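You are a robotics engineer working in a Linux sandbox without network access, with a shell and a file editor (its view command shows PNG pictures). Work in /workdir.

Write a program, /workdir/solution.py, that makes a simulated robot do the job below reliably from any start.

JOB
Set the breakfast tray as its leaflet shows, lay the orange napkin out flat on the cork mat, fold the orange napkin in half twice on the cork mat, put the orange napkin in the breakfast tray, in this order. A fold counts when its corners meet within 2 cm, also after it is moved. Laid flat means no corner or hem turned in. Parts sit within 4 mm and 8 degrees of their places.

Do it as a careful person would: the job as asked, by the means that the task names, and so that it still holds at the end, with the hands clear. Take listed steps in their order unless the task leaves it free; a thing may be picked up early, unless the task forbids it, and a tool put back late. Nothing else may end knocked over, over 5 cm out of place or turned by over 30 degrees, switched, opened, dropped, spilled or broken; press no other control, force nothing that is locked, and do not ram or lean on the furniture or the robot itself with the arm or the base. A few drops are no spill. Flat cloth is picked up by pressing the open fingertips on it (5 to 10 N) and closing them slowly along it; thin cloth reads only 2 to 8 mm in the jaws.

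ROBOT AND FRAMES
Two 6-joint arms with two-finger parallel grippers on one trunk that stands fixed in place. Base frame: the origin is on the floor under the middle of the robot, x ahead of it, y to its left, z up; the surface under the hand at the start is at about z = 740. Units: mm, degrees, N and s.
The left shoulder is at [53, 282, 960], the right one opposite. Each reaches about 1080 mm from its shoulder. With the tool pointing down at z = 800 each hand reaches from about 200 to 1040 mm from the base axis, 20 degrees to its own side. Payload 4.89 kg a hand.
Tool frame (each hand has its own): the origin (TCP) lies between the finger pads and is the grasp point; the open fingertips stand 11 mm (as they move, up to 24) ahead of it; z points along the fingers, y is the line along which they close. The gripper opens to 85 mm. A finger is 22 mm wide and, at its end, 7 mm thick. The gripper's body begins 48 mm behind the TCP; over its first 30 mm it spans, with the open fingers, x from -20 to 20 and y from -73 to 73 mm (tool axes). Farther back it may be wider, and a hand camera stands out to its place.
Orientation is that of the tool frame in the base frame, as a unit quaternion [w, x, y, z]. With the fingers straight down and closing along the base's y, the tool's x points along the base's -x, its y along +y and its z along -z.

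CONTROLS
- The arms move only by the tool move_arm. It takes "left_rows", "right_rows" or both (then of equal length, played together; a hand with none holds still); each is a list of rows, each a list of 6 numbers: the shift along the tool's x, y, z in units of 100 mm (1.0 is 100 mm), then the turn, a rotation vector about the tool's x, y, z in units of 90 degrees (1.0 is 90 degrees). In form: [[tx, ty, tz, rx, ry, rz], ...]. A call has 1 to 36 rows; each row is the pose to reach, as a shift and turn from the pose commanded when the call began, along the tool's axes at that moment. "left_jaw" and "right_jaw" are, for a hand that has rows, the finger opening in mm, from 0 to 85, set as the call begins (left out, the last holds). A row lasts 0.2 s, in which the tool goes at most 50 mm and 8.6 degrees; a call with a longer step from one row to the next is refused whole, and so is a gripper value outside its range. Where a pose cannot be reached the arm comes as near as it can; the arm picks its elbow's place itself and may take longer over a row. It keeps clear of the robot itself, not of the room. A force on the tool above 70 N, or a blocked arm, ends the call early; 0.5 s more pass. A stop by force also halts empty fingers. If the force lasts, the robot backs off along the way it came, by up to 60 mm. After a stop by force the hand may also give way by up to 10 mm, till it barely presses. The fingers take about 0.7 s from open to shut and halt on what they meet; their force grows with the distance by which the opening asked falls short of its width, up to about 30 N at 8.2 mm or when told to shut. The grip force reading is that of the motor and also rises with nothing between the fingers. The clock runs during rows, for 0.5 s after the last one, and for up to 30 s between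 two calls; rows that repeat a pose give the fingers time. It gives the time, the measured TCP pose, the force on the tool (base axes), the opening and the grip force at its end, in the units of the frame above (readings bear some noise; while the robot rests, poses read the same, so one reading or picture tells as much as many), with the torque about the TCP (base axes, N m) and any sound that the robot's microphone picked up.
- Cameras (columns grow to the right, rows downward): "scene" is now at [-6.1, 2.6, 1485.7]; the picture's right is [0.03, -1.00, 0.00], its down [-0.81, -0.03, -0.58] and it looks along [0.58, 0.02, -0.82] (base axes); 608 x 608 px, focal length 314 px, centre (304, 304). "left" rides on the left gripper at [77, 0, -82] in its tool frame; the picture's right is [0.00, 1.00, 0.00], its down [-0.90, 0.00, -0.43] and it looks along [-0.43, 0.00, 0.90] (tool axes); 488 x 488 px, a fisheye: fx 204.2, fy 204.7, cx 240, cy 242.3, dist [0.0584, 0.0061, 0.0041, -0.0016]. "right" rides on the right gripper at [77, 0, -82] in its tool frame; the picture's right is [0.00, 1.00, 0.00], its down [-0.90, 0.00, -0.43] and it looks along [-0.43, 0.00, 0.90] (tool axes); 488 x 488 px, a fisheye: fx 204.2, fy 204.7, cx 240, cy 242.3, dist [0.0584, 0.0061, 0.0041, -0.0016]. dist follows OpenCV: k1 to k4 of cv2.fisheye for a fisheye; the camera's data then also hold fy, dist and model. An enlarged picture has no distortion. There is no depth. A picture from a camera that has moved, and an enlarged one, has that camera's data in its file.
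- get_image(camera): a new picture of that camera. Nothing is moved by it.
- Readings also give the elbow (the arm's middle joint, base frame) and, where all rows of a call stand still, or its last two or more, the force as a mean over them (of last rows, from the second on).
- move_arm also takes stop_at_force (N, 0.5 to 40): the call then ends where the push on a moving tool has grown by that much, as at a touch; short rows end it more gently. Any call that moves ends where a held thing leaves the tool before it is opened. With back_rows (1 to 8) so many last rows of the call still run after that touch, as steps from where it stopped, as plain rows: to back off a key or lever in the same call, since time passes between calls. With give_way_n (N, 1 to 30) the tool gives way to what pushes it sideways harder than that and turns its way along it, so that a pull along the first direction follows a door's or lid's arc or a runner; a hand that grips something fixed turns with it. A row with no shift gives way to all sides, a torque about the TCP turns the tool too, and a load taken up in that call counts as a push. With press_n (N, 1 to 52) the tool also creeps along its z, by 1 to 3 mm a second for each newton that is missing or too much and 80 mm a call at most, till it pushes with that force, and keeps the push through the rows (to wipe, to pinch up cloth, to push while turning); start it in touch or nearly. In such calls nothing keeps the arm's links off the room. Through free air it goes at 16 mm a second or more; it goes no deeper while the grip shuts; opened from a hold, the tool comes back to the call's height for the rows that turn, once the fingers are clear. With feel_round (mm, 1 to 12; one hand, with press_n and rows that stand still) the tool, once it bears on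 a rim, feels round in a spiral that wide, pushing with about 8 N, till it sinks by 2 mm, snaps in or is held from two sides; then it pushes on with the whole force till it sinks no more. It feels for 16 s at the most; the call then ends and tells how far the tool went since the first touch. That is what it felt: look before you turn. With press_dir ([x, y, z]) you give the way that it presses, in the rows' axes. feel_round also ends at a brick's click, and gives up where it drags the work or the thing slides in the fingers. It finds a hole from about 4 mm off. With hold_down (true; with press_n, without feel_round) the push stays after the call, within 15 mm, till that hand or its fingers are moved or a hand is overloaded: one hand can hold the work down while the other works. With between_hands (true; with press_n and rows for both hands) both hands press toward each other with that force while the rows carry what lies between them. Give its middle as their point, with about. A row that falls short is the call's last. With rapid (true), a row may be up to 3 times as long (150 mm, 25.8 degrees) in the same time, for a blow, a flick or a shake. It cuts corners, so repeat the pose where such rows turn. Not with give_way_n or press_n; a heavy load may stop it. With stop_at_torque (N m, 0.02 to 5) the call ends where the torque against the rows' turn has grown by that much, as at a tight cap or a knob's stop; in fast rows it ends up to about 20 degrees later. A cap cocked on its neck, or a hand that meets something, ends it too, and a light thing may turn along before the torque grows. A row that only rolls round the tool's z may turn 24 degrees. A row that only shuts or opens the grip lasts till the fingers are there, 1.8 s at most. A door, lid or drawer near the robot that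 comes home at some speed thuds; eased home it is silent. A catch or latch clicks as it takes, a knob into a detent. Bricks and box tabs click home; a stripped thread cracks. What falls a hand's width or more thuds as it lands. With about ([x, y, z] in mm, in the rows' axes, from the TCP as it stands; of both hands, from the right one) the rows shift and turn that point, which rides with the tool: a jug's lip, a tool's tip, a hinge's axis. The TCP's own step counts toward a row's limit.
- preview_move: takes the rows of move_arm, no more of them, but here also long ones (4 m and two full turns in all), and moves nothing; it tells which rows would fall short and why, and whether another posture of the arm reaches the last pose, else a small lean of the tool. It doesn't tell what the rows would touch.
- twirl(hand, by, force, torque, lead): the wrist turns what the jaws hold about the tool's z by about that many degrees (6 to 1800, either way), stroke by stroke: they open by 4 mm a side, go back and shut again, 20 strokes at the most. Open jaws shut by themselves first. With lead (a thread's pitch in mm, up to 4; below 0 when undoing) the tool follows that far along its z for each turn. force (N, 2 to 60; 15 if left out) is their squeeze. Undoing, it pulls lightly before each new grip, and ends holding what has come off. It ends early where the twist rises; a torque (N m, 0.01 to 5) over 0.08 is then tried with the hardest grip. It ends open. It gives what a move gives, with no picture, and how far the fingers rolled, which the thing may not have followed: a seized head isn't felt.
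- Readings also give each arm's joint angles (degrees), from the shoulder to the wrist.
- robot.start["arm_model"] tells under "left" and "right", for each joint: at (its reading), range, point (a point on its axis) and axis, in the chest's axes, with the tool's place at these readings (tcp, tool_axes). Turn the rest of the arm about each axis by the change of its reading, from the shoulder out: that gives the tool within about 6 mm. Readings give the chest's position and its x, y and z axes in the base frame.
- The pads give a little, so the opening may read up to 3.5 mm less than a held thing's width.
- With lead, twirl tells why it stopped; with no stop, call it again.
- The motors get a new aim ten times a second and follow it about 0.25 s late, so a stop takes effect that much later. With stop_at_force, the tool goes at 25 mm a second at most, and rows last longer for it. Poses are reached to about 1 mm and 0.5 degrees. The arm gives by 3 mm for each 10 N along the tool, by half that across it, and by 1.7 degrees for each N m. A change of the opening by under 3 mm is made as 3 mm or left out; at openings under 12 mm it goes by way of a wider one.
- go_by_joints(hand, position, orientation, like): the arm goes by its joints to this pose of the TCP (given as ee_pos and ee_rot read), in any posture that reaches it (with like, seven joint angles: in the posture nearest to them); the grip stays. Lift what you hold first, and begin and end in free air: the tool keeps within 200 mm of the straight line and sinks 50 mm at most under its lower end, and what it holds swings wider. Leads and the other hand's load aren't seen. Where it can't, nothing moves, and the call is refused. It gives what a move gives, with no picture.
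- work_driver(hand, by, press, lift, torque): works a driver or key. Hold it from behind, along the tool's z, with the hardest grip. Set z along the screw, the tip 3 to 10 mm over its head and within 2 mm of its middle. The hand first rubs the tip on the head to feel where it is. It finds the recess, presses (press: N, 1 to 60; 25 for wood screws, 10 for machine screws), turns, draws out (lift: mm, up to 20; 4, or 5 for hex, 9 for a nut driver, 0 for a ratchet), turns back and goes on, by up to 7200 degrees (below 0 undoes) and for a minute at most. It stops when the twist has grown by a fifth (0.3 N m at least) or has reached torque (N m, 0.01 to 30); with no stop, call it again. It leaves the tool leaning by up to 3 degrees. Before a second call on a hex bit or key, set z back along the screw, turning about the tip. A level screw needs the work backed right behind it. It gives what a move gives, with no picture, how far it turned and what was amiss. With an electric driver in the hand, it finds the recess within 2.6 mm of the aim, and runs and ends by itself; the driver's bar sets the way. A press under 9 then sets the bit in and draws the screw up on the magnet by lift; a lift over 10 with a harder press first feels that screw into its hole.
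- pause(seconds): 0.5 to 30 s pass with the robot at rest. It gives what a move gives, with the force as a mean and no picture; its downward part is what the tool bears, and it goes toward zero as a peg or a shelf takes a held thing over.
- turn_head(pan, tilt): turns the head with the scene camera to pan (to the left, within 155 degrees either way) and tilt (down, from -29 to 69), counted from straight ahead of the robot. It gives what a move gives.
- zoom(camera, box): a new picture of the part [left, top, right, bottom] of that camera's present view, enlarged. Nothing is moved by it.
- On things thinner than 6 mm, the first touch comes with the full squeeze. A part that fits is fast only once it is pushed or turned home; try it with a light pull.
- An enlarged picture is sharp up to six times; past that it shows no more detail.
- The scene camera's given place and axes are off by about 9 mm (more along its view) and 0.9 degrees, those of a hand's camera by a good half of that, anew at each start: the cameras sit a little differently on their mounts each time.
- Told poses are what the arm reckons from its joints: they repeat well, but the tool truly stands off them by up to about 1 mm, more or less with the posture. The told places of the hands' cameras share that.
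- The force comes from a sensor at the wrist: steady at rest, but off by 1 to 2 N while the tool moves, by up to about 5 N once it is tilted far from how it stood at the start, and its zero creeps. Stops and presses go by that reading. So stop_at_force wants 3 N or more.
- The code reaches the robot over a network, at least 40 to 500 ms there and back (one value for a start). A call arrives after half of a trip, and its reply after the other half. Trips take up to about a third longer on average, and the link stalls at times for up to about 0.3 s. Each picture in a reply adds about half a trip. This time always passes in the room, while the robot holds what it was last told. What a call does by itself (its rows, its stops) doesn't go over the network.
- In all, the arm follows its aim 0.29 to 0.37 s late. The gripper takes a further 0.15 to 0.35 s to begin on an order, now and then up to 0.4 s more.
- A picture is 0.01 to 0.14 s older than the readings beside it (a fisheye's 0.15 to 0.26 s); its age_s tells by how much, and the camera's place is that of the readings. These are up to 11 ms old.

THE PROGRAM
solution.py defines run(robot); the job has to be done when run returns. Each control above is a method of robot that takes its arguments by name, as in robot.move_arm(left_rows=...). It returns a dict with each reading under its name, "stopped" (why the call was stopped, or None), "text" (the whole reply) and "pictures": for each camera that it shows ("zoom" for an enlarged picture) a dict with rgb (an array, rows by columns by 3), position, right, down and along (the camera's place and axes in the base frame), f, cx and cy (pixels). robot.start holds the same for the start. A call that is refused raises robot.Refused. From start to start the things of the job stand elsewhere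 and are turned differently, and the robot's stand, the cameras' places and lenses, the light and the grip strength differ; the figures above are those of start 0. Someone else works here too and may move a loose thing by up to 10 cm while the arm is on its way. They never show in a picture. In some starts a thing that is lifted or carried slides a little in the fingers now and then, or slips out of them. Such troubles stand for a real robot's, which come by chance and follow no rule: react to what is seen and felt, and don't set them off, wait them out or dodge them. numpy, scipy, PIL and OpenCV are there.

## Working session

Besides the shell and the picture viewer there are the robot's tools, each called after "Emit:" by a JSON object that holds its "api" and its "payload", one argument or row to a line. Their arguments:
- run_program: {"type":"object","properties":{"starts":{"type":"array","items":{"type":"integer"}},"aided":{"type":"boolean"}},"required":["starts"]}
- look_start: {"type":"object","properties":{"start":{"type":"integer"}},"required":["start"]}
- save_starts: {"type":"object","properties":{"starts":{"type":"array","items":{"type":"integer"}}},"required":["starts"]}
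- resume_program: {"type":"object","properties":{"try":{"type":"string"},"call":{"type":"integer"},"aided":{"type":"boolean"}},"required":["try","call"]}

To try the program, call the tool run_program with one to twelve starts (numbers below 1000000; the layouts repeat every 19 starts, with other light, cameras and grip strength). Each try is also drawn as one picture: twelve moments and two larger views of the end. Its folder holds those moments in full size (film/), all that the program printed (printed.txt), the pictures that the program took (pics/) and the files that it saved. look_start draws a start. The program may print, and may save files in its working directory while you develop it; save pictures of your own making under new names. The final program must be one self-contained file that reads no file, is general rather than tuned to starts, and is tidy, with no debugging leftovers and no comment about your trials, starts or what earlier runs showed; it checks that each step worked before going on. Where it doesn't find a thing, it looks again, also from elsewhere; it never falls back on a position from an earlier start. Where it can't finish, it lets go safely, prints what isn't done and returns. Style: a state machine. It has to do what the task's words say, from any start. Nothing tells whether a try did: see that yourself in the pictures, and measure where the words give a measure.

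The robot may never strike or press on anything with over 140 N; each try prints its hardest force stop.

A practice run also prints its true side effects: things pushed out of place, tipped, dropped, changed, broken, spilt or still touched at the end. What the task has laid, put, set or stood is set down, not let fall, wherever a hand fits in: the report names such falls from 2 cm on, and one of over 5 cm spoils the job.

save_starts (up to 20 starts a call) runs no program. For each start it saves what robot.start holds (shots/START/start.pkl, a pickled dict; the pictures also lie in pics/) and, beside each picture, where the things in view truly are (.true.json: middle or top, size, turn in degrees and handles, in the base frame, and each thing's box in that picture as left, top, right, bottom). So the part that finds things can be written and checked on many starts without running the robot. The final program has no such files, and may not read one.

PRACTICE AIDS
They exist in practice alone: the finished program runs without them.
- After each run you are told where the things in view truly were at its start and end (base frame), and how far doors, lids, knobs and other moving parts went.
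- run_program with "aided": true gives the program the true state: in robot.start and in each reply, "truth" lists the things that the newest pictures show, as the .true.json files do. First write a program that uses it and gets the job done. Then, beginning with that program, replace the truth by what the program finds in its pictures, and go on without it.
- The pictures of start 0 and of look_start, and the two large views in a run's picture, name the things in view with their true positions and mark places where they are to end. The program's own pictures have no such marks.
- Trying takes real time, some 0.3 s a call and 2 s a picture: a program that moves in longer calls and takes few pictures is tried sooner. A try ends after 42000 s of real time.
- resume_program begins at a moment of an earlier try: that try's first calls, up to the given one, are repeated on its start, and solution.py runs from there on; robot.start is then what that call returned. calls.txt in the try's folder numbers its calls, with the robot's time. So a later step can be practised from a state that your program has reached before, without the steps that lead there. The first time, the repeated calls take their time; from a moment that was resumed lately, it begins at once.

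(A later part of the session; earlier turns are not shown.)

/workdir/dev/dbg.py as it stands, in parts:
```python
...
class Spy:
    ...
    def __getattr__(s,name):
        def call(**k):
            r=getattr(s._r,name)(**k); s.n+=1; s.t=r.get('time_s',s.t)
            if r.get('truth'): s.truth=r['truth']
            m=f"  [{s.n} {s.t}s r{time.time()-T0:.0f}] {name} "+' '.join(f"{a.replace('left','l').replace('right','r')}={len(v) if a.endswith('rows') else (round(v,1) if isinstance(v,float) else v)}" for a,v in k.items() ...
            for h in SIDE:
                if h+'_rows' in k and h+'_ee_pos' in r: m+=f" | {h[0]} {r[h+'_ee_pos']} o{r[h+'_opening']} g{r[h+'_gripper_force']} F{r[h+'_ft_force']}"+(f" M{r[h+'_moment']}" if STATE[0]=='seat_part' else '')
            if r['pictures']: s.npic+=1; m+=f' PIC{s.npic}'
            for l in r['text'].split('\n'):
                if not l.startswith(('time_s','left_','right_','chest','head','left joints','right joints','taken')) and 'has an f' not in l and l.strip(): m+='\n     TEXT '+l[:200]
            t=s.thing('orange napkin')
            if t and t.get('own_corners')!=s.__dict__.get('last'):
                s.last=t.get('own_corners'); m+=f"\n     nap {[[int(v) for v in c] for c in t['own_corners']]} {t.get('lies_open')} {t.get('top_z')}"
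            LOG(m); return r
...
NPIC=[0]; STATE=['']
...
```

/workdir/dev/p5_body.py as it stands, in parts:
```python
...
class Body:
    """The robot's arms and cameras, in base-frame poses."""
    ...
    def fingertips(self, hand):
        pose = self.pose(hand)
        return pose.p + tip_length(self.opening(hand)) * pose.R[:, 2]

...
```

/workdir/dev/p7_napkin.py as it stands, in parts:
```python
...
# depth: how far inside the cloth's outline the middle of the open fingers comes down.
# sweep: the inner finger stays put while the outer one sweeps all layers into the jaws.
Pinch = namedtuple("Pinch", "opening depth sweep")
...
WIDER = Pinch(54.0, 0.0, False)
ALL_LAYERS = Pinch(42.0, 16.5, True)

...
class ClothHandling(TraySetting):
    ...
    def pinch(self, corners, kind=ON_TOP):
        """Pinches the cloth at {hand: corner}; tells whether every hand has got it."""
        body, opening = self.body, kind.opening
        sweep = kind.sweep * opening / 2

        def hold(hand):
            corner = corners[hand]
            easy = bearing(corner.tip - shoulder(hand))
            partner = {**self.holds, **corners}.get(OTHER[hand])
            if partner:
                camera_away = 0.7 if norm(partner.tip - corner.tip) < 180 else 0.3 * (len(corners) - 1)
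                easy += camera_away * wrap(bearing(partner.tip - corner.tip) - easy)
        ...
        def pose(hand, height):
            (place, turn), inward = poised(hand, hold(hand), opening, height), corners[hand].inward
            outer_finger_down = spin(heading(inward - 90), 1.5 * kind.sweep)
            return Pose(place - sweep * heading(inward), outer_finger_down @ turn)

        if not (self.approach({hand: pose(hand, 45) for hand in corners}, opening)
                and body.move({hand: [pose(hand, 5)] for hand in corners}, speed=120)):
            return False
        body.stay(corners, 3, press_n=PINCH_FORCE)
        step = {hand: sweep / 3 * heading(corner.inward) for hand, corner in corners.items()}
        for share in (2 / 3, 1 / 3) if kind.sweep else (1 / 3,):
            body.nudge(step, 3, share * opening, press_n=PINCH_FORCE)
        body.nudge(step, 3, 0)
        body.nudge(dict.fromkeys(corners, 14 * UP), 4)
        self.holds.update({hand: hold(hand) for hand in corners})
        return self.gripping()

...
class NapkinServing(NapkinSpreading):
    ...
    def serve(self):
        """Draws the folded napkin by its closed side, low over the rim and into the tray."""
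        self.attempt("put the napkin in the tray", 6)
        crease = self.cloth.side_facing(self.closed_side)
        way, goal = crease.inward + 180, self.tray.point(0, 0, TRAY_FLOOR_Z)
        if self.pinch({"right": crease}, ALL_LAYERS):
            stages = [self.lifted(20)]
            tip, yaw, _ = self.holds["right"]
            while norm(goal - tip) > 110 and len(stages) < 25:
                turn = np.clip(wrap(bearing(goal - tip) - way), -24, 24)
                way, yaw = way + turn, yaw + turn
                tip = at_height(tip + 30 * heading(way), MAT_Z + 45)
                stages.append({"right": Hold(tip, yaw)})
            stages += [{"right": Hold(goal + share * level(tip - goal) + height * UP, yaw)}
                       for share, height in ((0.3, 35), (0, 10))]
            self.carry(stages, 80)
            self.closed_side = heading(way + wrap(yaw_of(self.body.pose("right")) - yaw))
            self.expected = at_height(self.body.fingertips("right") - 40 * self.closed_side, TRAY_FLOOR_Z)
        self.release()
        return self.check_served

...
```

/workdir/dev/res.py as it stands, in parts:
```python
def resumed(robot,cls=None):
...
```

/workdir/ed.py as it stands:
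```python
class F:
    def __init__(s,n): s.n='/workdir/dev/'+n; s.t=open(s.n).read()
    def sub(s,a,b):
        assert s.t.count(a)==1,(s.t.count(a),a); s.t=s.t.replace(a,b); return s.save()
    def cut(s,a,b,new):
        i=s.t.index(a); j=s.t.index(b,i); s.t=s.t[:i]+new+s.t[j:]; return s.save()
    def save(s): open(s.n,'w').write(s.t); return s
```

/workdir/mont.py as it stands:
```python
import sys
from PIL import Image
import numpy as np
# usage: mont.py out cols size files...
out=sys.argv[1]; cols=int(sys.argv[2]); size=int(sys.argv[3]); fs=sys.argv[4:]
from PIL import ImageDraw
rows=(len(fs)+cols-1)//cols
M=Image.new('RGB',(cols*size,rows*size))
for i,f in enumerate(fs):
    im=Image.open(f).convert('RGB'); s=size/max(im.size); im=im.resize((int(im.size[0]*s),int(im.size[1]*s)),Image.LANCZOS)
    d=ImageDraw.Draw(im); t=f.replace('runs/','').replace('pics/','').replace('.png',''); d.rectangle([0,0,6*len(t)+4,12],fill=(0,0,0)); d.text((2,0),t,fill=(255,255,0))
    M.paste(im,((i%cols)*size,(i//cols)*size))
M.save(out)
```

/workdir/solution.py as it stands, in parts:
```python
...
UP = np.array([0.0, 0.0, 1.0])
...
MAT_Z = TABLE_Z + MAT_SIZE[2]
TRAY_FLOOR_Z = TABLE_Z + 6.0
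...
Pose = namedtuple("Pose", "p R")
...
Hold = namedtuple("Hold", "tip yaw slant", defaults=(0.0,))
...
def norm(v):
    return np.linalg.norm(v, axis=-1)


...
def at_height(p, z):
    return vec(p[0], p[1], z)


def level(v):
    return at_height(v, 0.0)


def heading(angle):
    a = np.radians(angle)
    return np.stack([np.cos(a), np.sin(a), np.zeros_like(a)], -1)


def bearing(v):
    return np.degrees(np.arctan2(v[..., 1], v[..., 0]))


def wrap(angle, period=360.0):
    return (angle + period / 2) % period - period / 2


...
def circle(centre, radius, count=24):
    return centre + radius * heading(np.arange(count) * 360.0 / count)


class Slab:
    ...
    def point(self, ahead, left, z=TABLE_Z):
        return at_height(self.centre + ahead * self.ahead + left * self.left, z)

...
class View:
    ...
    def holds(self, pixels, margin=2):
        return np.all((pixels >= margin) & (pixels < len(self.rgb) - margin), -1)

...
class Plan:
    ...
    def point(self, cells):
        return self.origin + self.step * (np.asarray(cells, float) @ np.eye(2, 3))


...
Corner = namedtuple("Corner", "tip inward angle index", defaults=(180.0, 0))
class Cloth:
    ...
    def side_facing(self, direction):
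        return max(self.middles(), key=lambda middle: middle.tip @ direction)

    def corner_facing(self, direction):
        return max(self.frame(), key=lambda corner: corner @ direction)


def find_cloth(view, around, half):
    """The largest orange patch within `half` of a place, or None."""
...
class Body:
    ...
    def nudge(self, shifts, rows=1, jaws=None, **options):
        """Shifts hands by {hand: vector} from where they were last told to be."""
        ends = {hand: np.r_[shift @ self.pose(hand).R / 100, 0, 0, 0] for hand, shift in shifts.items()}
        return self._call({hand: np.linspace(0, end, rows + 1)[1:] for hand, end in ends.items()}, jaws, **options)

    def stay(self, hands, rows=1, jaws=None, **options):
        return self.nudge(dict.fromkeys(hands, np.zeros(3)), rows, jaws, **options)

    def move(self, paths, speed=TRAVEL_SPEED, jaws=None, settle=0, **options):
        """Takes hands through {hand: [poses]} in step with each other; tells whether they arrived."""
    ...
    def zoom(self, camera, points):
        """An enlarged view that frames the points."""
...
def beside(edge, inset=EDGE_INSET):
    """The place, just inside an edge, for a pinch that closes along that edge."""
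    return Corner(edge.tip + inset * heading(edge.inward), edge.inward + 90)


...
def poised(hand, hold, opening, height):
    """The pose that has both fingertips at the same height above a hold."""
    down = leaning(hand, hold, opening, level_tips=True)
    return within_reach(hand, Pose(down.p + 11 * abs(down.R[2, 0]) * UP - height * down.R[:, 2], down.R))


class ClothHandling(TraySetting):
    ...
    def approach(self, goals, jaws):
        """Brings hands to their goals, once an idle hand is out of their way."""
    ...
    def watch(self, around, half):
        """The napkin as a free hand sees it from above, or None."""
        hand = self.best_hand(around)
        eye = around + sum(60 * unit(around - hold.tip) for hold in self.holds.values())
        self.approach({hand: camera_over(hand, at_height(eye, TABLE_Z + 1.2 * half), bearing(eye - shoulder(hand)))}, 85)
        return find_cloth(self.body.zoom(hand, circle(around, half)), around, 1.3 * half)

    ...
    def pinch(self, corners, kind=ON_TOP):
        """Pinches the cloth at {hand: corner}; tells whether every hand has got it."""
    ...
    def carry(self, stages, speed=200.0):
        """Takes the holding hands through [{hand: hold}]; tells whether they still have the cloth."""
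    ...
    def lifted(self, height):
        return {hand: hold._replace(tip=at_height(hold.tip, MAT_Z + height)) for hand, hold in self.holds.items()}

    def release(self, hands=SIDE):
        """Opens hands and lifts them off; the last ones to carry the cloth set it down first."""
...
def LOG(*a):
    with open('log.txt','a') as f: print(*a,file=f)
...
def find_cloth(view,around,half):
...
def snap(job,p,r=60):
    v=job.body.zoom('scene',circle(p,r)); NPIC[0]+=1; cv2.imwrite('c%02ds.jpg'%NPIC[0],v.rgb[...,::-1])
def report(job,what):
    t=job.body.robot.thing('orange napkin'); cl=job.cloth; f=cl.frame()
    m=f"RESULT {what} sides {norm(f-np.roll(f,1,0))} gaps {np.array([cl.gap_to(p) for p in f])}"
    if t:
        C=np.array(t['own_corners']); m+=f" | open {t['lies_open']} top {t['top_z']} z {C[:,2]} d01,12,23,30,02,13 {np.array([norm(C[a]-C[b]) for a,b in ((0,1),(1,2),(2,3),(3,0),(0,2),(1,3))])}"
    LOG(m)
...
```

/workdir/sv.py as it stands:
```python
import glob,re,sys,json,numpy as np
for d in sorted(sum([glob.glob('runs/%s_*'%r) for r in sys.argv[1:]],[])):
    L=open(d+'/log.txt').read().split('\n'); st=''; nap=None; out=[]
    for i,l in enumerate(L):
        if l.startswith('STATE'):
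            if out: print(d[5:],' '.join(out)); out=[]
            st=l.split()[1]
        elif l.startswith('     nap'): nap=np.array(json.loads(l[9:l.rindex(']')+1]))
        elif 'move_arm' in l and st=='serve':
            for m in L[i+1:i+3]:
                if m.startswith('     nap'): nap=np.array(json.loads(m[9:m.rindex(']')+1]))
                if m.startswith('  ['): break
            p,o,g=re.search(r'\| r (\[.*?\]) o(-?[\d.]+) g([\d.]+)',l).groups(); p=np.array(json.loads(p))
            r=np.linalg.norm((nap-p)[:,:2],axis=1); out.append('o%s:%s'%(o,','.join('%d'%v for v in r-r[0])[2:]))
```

```bash
cd /workdir; cat > dev/e8.py <<'E'
def run(robot):
    spy,job=resumed(robot); b=job.body; c=job.mat.point(-25,0,MAT_Z); job.cloth=find_cloth(b.zoom('left',circle(c,160)),c,210); mat=job.mat
    STATE[0]='serve'; LOG('STATE serve')
    O=job.cloth.corner_facing(heading(-135)); goal=job.tray.point(0,0,TRAY_FLOOR_Z)
    if V==1: grip,way=beside(job.cloth.side_facing(-mat.ahead),3),180
    if V==2: grip,way=Corner(O+26*heading(45),135),-135
    if V==3: grip,way=Corner(O+3*mat.ahead+32*mat.left,90),-150
    if V==4:
        h='left'; p=poised(h,Hold(c-30*mat.ahead,0),85,8); job.approach({h:Pose(p.p+30*UP,p.R)},85); b.move({h:[p]},120); b.stay([h],2,press_n=5); b.nudge({h:-100*mat.ahead},14,press_n=5); b.nudge({h:60*UP},2); snap(job,c-100*mat.ahead,130); LOG('STATE x'); return
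    ok=job.pinch({'right':grip}); snap(job,grip.tip,110)
    if ok:
        stages=[job.lifted(20)]; tip,yaw,_=job.holds['right']
        while norm(goal-tip)>110 and len(stages)<25:
            turn=np.clip(wrap(bearing(goal-tip)-way),-24,24); way,yaw=way+turn,yaw+turn
            tip=at_height(tip+30*heading(way),MAT_Z+45); stages.append({'right':Hold(tip,yaw)})
        stages+=[{'right':Hold(goal+20*heading(way)+s*level(tip-goal)+h*UP,yaw)} for s,h in ((.3,35),(0,10))]
        job.carry(stages,80); snap(job,goal,130)
    job.release(); LOG('STATE x'); job.cloth=job.watch(goal+40*mat.left if ok else c,160); report(job,'end')
E
cat > ex <<'E'
#!/bin/bash
cd /workdir; ./rs 010_start0 e8.py; echo "V=$1" >> solution.py
E
chmod +x ex; ./ex 1
```

```text
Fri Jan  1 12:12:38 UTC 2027
```

Emit:
{"api": "resume_program", "payload": {
  "try": "046_start0",
  "call": 102,
  "aided": true
}}

```text
start 0: the program ran to its end; ended at 265 s after 18 calls; force stops 0; side effects: none; picture: runs/048_start0/film.png
truly, at the start (base frame, mm): egg cup middle [620.0, -327.0, 763.0], turned -99.0 degrees; boiled egg middle [646.0, -480.0, 767.0], turned 27.0 degrees; salt pot middle [620.0, -168.0, 768.0], turned 9.0 degrees; pepper pot middle [616.0, -104.0, 768.0], turned 99.0 degrees; little jam jar middle [578.0, -243.0, 762.0], turned 9.0 degrees; orange napkin middle [728.0, 420.0, 760.0], its own corners [[690.0, 433.0, 743.0], [741.0, 335.0, 743.0], [768.0, 535.0, 752.0], [696.0, 510.0, 740.0]], 22% lying open; cork mat top [763.0, 125.0, 743.0], turned -90.0 degrees; breakfast tray top [788.0, -220.0, 746.0], turned -90.0 degrees; egg ring middle [606.0, -402.0, 746.0], turned -90.0 degrees; breakfast tray middle [788.0, -260.0, 752.0], turned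 -90.0 degrees
truly, at the end (base frame, mm): egg cup middle [620.0, -327.0, 763.0], turned -99.0 degrees; boiled egg middle [646.0, -480.0, 767.0], turned 27.0 degrees; salt pot middle [620.0, -168.0, 768.0], turned 9.0 degrees; pepper pot middle [616.0, -104.0, 768.0], turned 99.0 degrees; little jam jar middle [578.0, -243.0, 762.0], turned 9.0 degrees; orange napkin middle [766.0, -216.0, 753.0], its own corners [[680.0, -181.0, 747.0], [677.0, -171.0, 751.0], [675.0, -173.0, 753.0], [686.0, -204.0, 751.0]], 26% lying open; cork mat top [763.0, 125.0, 743.0], turned -90.0 degrees; breakfast tray top [788.0, -220.0, 746.0], turned -90.0 degrees; breakfast tray middle [788.0, -260.0, 752.0], turned -90.0 degrees; breakfast tray leaflet middle [1066.0, -170.0, 873.0], turned -90.0 degrees; egg ring middle [606.0, -402.0, 746.0], turned -90.0 degrees; rack post middle [643.0, 870.0, 872.0], turned -90.0 degrees
```

```bash
cd /workdir; sed -n '98,106p' runs/046_start0/calls.txt | cut -c1-100; python3 sv.py 048; ./lg 048_start0 | cut -c1-150 | head -30
```

```text
98 215.3 s move_arm
99 217.2 s move_arm
100 217.5 s zoom
101 219.1 s move_arm
102 222.9 s move_arm
103 223.2 s zoom
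104 223.9 s zoom
105 228.4 s move_arm
106 228.7 s get_image
048_start0 o42.0:4,0,-2 o42.0:4,0,-2 o42.4:4,0,-3 o14.5:4,0,-12 o7.1:4,1,-12 o1.7:3,2,-14 o1.7:9,9,-19 o1.7:8,8,-19 o52.5:8,8,-18 o52.5:8,8,-18
 nap [[808,197,744],[812,198,748],[806,201,747],[805,197,748]] 0.27 756.0
 -> cloth 1 area 0.263 [([810,53],88),([813,199],95),([664,201],85),([665,54],87)]
STATE serve
 [3 230.1s] l=23 l_jaw=42.0 r=23 r_jaw=42.0 | l [458,577,1120] o41.6 g0.2 | r [663,128,809] o42.0 g0.1 
 [4 231.4s] r=2 | r [666,127,771] o42.0 g0.1 
 [5 232.8s] press_n=7.0 r=3 | r [667,128,769] o42.4 g0.5 
 nap [[808,197,744],[812,198,748],[806,201,747],[805,196,748]] 0.27 758.0
 [6 235.5s] press_n=7.0 r=3 r_jaw=14.0 | r [666,126,771] o14.5 g1.4 
 nap [[807,197,744],[811,198,748],[805,202,748],[795,194,748]] 0.25 776.0
 [7 241.7s] r=3 r_jaw=0.0 | r [666,127,770] o7.1 g14.4 
 nap [[806,198,744],[810,199,748],[805,203,747],[794,194,747]] 0.25 785.0
 [8 244.0s] r=4 | r [666,127,781] o1.7 g30.1 
 nap [[799,199,744],[803,200,748],[799,204,748],[784,196,747]] 0.24 788.0
 [11 252.9s] r=36 | r [734,-172,812] o1.7 g30.0 
 nap [[628,-74,741],[623,-66,743],[621,-68,743],[634,-98,746]] 0.23 815.0
 [12 255.9s] r=11 | r [797,-279,780] o1.7 g30.1 
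 nap [[680,-182,747],[677,-172,751],[675,-174,753],[687,-206,750]] 0.24 800.0
 nap [[680,-182,747],[677,-172,751],[675,-174,753],[687,-205,750]] 0.24 800.0
 [14 258.2s] r=2 r_jaw=52.0 | r [797,-279,780] o52.5 g0.2 
 nap [[680,-181,747],[677,-171,751],[675,-173,753],[686,-204,750]] 0.26 783.0
 [15 259.6s] r=3 | r [797,-278,829] o52.5 g0.0 
 nap [[680,-181,747],[677,-171,751],[675,-173,753],[686,-204,751]] 0.26 783.0
STATE x
 [16 264.3s] l=19 l_jaw=85.0 r=19 r_jaw=85.0 | l [459,579,1120] o85.3 g0.1 | r [862,-201,932] o85.3 g0.0 
 -> cloth 4 area 0.266 [([857,-242],105),([805,-112],88),([672,-172],95),([728,-310],93)]
RESULT end sides [149.5 142.8 153. 160] gaps [5.6 2.4 3.2 8] | open 0.26 top 783.0 z [747. 751. 753. 751.] d01,12,23,30,02,13 [11.2 3.5 33. 24.1 11.2 
```

```bash
cd /workdir; ./ex 4
```

```text
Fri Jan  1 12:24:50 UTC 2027
```

Emit:
{"api": "resume_program", "payload": {
  "try": "046_start0",
  "call": 102,
  "aided": true
}}

```text
start 0: the program ran to its end; ended at 235 s after 9 calls; force stops 0; side effects: none; picture: runs/049_start0/film.png
truly, at the start (base frame, mm): egg cup middle [620.0, -327.0, 763.0], turned -99.0 degrees; boiled egg middle [646.0, -480.0, 767.0], turned 27.0 degrees; salt pot middle [620.0, -168.0, 768.0], turned 9.0 degrees; pepper pot middle [616.0, -104.0, 768.0], turned 99.0 degrees; little jam jar middle [578.0, -243.0, 762.0], turned 9.0 degrees; orange napkin middle [728.0, 420.0, 760.0], its own corners [[690.0, 433.0, 743.0], [741.0, 335.0, 743.0], [768.0, 535.0, 752.0], [696.0, 510.0, 740.0]], 22% lying open; cork mat top [763.0, 125.0, 743.0], turned -90.0 degrees; breakfast tray top [788.0, -220.0, 746.0], turned -90.0 degrees; egg ring middle [606.0, -402.0, 746.0], turned -90.0 degrees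; breakfast tray middle [788.0, -260.0, 752.0], turned -90.0 degrees
truly, at the end (base frame, mm): egg cup middle [620.0, -327.0, 763.0], turned -99.0 degrees; boiled egg middle [646.0, -480.0, 767.0], turned 27.0 degrees; salt pot middle [620.0, -168.0, 768.0], turned 9.0 degrees; pepper pot middle [616.0, -104.0, 768.0], turned 99.0 degrees; little jam jar middle [578.0, -243.0, 762.0], turned 9.0 degrees; orange napkin middle [654.0, 131.0, 746.0], its own corners [[733.0, 197.0, 744.0], [736.0, 198.0, 749.0], [712.0, 201.0, 748.0], [707.0, 197.0, 748.0]], 29% lying open; cork mat top [763.0, 125.0, 743.0], turned -90.0 degrees; breakfast tray top [788.0, -220.0, 746.0], turned -90.0 degrees; egg ring middle [606.0, -402.0, 746.0], turned -90.0 degrees; breakfast tray middle [788.0, -260.0, 752.0], turned -90.0 degrees
```

```bash
cd /workdir; ./ex 2
```

```text
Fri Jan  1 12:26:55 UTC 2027
```

Emit:
{"api": "resume_program", "payload": {
  "try": "046_start0",
  "call": 102,
  "aided": true
}}

```text
start 0: the program ran to its end; ended at 257 s after 17 calls; force stops 0; side effects: none; picture: runs/050_start0/film.png
truly, at the start (base frame, mm): egg cup middle [620.0, -327.0, 763.0], turned -99.0 degrees; boiled egg middle [646.0, -480.0, 767.0], turned 27.0 degrees; salt pot middle [620.0, -168.0, 768.0], turned 9.0 degrees; pepper pot middle [616.0, -104.0, 768.0], turned 99.0 degrees; little jam jar middle [578.0, -243.0, 762.0], turned 9.0 degrees; orange napkin middle [728.0, 420.0, 760.0], its own corners [[690.0, 433.0, 743.0], [741.0, 335.0, 743.0], [768.0, 535.0, 752.0], [696.0, 510.0, 740.0]], 22% lying open; cork mat top [763.0, 125.0, 743.0], turned -90.0 degrees; breakfast tray top [788.0, -220.0, 746.0], turned -90.0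 degrees; egg ring middle [606.0, -402.0, 746.0], turned -90.0 degrees; breakfast tray middle [788.0, -260.0, 752.0], turned -90.0 degrees
truly, at the end (base frame, mm): egg cup middle [620.0, -327.0, 763.0], turned -99.0 degrees; boiled egg middle [646.0, -480.0, 767.0], turned 27.0 degrees; salt pot middle [620.0, -168.0, 768.0], turned 9.0 degrees; pepper pot middle [616.0, -104.0, 768.0], turned 99.0 degrees; little jam jar middle [578.0, -243.0, 762.0], turned 9.0 degrees; orange napkin middle [787.0, -207.0, 751.0], its own corners [[768.0, -108.0, 747.0], [770.0, -106.0, 752.0], [762.0, -119.0, 750.0], [764.0, -124.0, 751.0]], 26% lying open; cork mat top [763.0, 125.0, 743.0], turned -90.0 degrees; breakfast tray top [788.0, -220.0, 746.0], turned -90.0 degrees; breakfast tray middle [788.0, -260.0, 752.0], turned -90.0 degrees; breakfast tray leaflet middle [1066.0, -170.0, 873.0], turned -90.0 degrees; egg ring middle [606.0, -402.0, 746.0], turned -90.0 degrees; rack post middle [643.0, 870.0, 872.0], turned -90.0 degrees
```

```bash
cd /workdir; python3 sv.py 050; ./lg 049_start0 | cut -c1-120 | tail -9; python3 mont.py pics/m.png 4 330 runs/048_start0/c0[234]*.jpg runs/049_start0/c02*.jpg runs/050_start0/c0[234]*.jpg
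```

```text
050_start0 o42.0:3,1,-2 o42.0:3,1,-2 o42.4:3,2,-2 o14.7:2,1,-4 o2.1:1,-1,-7 o2.1:2,-1,-7 o2.1:1,-8,-14 o52.5:1,-9,-15 o52.5:1,-9,-15
STATE serve
 [3 226.7s] r=9 r_jaw=85.0 l=9 l_jaw=85.0 | l [708,123,792] o85.3 g0.2 | r [458,-582,1120] o85.3 g0.1 
 [4 228.0s] l=2 | l [708,123,761] o85.3 g0.0 
 [5 229.2s] press_n=5 l=2 | l [708,123,757] o85.3 g0.1 
 [6 232.9s] press_n=5 l=14 | l [609,123,756] o85.3 g0.9 
 nap [[733,197,744],[736,198,749],[713,201,747],[707,197,748]] 0.28 759.0
 [7 234.2s] l=2 | l [608,124,813] o85.3 g0.0 
 nap [[733,197,744],[736,198,749],[712,201,748],[707,197,748]] 0.29 756.0
STATE x
```

View /workdir/pics/m.png

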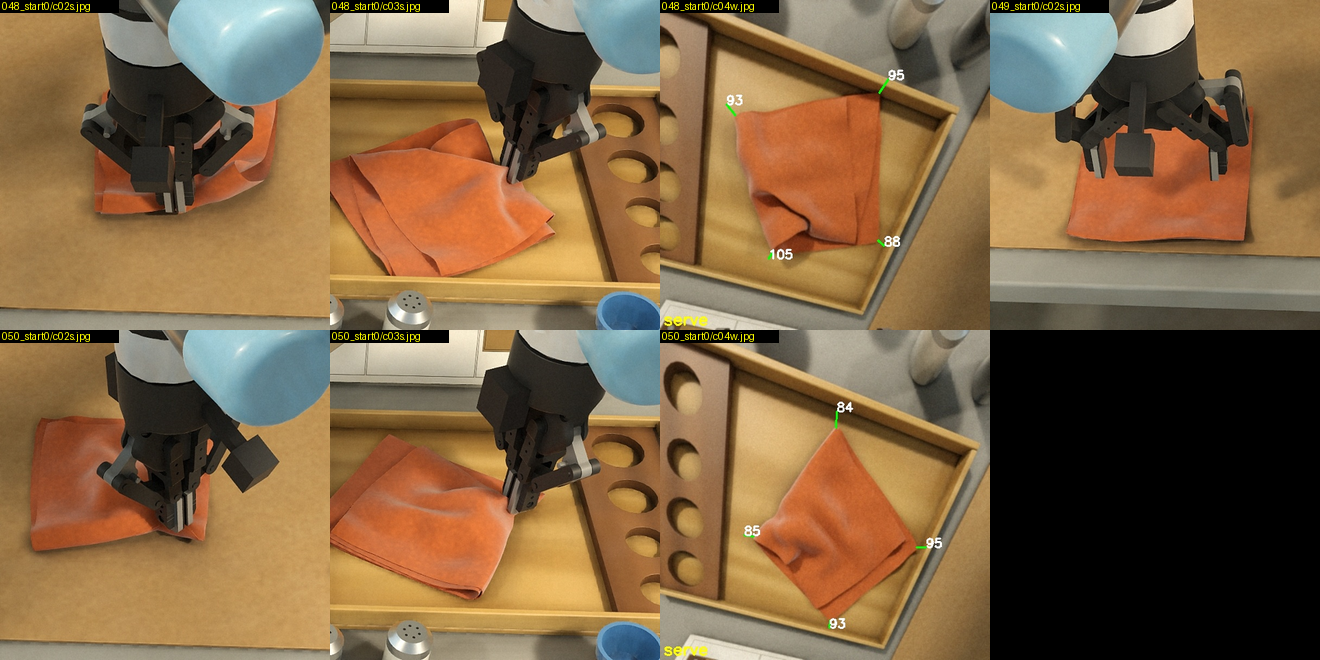

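```bash
cd /workdir; python3 - <<'E'
from ed import F
f=F('p7_napkin.py')
f.cut('# sweep: the inner','RIDGE =','''# tilt: if the outer finger is tilted down beside the cloth, it sweeps all layers up against the inner one.
Pinch = namedtuple("Pinch", "opening depth tilt")
ON_TOP = Pinch(42.0, 0.0, 0.0)
WIDER = Pinch(54.0, 0.0, 0.0)
TWO_LAYERS = Pinch(42.0, 16.5, 1.5)
FOUR_LAYERS = Pinch(60.0, 25.5, 3.0)

''').sub('kind.sweep * opening / 2','opening / 2 if kind.tilt else 0.0').sub('1.5 * kind.sweep','kind.tilt').sub('if kind.sweep else','if sweep else')
f.sub('crease}, ALL_LAYERS','crease}, FOUR_LAYERS'); f.t=f.t.replace('ALL_LAYERS','TWO_LAYERS'); f.save()
F('dbg.py').sub("STATE[0]=='seat_part'","STATE[0]=='serve'")
E
cat > dev/e8.py <<'E'
_n=Body.nudge
def _nudge(b,sh,rows=1,jaws=None,**k):
    r=_n(b,sh,rows,jaws,**k); NPIC[0]+=1; cv2.imwrite('c%02dg.jpg'%NPIC[0],b.zoom('right',circle(b.fingertips('right')+10*UP,45)).rgb[...,::-1]); return r
Body.nudge=_nudge
def run(robot):
    spy,job=resumed(robot); b=job.body; c=job.mat.point(-25,0,MAT_Z); job.cloth=find_cloth(b.zoom('left',circle(c,160)),c,210); mat=job.mat
    STATE[0]='serve'; LOG('STATE serve')
    O=job.cloth.corner_facing(heading(-135))
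    if job.pinch({'right':Corner(O,45)},Pinch(*V)):
        tip,yaw,_=job.holds['right']
        job.carry([{'right':Hold(tip+d*heading(-125)+h*UP,yaw)} for d,h in ((20,45),(130,45))],120); b.stay(['right'])
E
./ex "(62,26.5,3)"
```

```text
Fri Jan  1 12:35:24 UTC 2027
```

Emit:
{"api": "resume_program", "payload": {
  "try": "046_start0",
  "call": 102,
  "aided": true
}}

```text
start 0: the program ran to its end; ended at 246 s after 18 calls; force stops 0; side effects: bt napkin is still touched; picture: runs/051_start0/film.png
truly, at the start (base frame, mm): egg cup middle [620.0, -327.0, 763.0], turned -99.0 degrees; boiled egg middle [646.0, -480.0, 767.0], turned 27.0 degrees; salt pot middle [620.0, -168.0, 768.0], turned 9.0 degrees; pepper pot middle [616.0, -104.0, 768.0], turned 99.0 degrees; little jam jar middle [578.0, -243.0, 762.0], turned 9.0 degrees; orange napkin middle [728.0, 420.0, 760.0], its own corners [[690.0, 433.0, 743.0], [741.0, 335.0, 743.0], [768.0, 535.0, 752.0], [696.0, 510.0, 740.0]], 22% lying open; cork mat top [763.0, 125.0, 743.0], turned -90.0 degrees; breakfast tray top [788.0, -220.0, 746.0], turned -90.0 degrees; egg ring middle [606.0, -402.0, 746.0], turned -90.0 degrees; breakfast tray middle [788.0, -260.0, 752.0], turned -90.0 degrees
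truly, at the end (base frame, mm): egg cup middle [620.0, -327.0, 763.0], turned -99.0 degrees; boiled egg middle [646.0, -480.0, 767.0], turned 27.0 degrees; salt pot middle [620.0, -168.0, 768.0], turned 9.0 degrees; pepper pot middle [616.0, -104.0, 768.0], turned 99.0 degrees; little jam jar middle [578.0, -243.0, 762.0], turned 9.0 degrees; orange napkin middle [659.0, 23.0, 759.0], its own corners [[722.0, 90.0, 744.0], [726.0, 90.0, 749.0], [719.0, 87.0, 748.0], [718.0, 82.0, 748.0]], 21% lying open; cork mat top [763.0, 125.0, 743.0], turned -90.0 degrees; breakfast tray top [788.0, -220.0, 746.0], turned -90.0 degrees; breakfast tray middle [788.0, -260.0, 752.0], turned -90.0 degrees; egg ring middle [606.0, -402.0, 746.0], turned -90.0 degrees; rack post middle [643.0, 870.0, 872.0], turned -90.0 degrees
```

```bash
cd /workdir; ./ex "(36,14,4)"
```

```text
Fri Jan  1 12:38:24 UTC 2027
```

Emit:
{"api": "resume_program", "payload": {
  "try": "046_start0",
  "call": 102,
  "aided": true
}}

```text
start 0: the program ran to its end; ended at 245 s after 18 calls; force stops 0; side effects: bt napkin is still touched; picture: runs/052_start0/film.png
truly, at the start (base frame, mm): egg cup middle [620.0, -327.0, 763.0], turned -99.0 degrees; boiled egg middle [646.0, -480.0, 767.0], turned 27.0 degrees; salt pot middle [620.0, -168.0, 768.0], turned 9.0 degrees; pepper pot middle [616.0, -104.0, 768.0], turned 99.0 degrees; little jam jar middle [578.0, -243.0, 762.0], turned 9.0 degrees; orange napkin middle [728.0, 420.0, 760.0], its own corners [[690.0, 433.0, 743.0], [741.0, 335.0, 743.0], [768.0, 535.0, 752.0], [696.0, 510.0, 740.0]], 22% lying open; cork mat top [763.0, 125.0, 743.0], turned -90.0 degrees; breakfast tray top [788.0, -220.0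, 746.0], turned -90.0 degrees; egg ring middle [606.0, -402.0, 746.0], turned -90.0 degrees; breakfast tray middle [788.0, -260.0, 752.0], turned -90.0 degrees
truly, at the end (base frame, mm): egg cup middle [620.0, -327.0, 763.0], turned -99.0 degrees; boiled egg middle [646.0, -480.0, 767.0], turned 27.0 degrees; salt pot middle [620.0, -168.0, 768.0], turned 9.0 degrees; pepper pot middle [616.0, -104.0, 768.0], turned 99.0 degrees; little jam jar middle [578.0, -243.0, 762.0], turned 9.0 degrees; orange napkin middle [656.0, 23.0, 753.0], its own corners [[719.0, 91.0, 744.0], [723.0, 92.0, 748.0], [717.0, 96.0, 747.0], [716.0, 91.0, 748.0]], 24% lying open; cork mat top [763.0, 125.0, 743.0], turned -90.0 degrees; breakfast tray top [788.0, -220.0, 746.0], turned -90.0 degrees; breakfast tray middle [788.0, -260.0, 752.0], turned -90.0 degrees; egg ring middle [606.0, -402.0, 746.0], turned -90.0 degrees; rack post middle [643.0, 870.0, 872.0], turned -90.0 degrees
```

```bash
cd /workdir; python3 sv.py 051 052; for r in 051 052; do grep -E "press_n|jaw=0" runs/${r}_start0/log.txt | cut -c20-170; grep nap runs/${r}_start0/log.txt | tail -1; done; python3 mont.py pics/m.png 6 240 runs/05[12]_start0/c*g.jpg
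```

```text
ve_arm press_n=7.0 r_rows=3 | r [682.4, 72.0, 763.1] o63.2 g1.9 F[-0.5, -0.1, 7.7] M[-0.25, 0.22, 0.0]
ve_arm press_n=7.0 r_rows=3 r_jaw=41.3 | r [688.9, 78.5, 766.5] o42.4 g4.1 F[-5.8, -4.2, 11.7] M[-0.24, 0.25, 0.0]
ove_arm press_n=7.0 r_rows=3 r_jaw=20.7 | r [697.8, 87.5, 768.3] o20.4 g2.0 F[1.1, 0.8, 8.2] M[0.04, -0.08, 0.0]
ove_arm r_rows=3 r_jaw=0.0 | r [703.9, 93.7, 769.0] o4.0 g10.9 F[-1.5, -1.5, 8.8] M[-0.04, -0.02, 0.01]
     nap [[722, 90, 744], [726, 90, 749], [719, 87, 748], [718, 82, 748]] 0.21 814.0
ve_arm press_n=7.0 r_rows=3 | r [673.7, 63.8, 767.8] o36.3 g1.1 F[-2.1, -1.3, 9.8] M[-0.08, 0.14, 0.0]
ve_arm press_n=7.0 r_rows=3 r_jaw=24.0 | r [678.2, 68.4, 768.6] o22.5 g1.0 F[-1.0, 0.1, 7.6] M[0.03, -0.02, 0.01]
ove_arm press_n=7.0 r_rows=3 r_jaw=12.0 | r [682.2, 72.4, 769.2] o10.1 g1.0 F[-1.1, -1.7, 8.0] M[0.04, 0.01, 0.01]
ove_arm r_rows=3 r_jaw=0.0 | r [686.1, 75.7, 768.8] o2.1 g4.8 F[-2.4, -2.1, 8.5] M[-0.07, 0.01, 0.01]
     nap [[719, 91, 744], [723, 92, 748], [717, 96, 747], [716, 91, 748]] 0.24 796.0
```

View /workdir/pics/m.png

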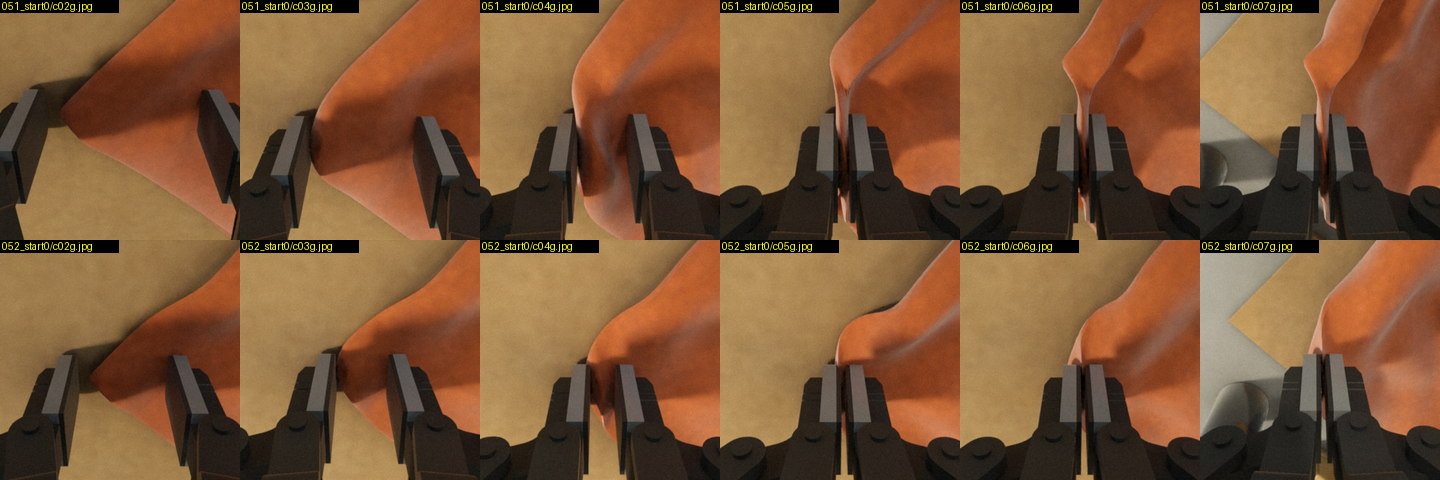

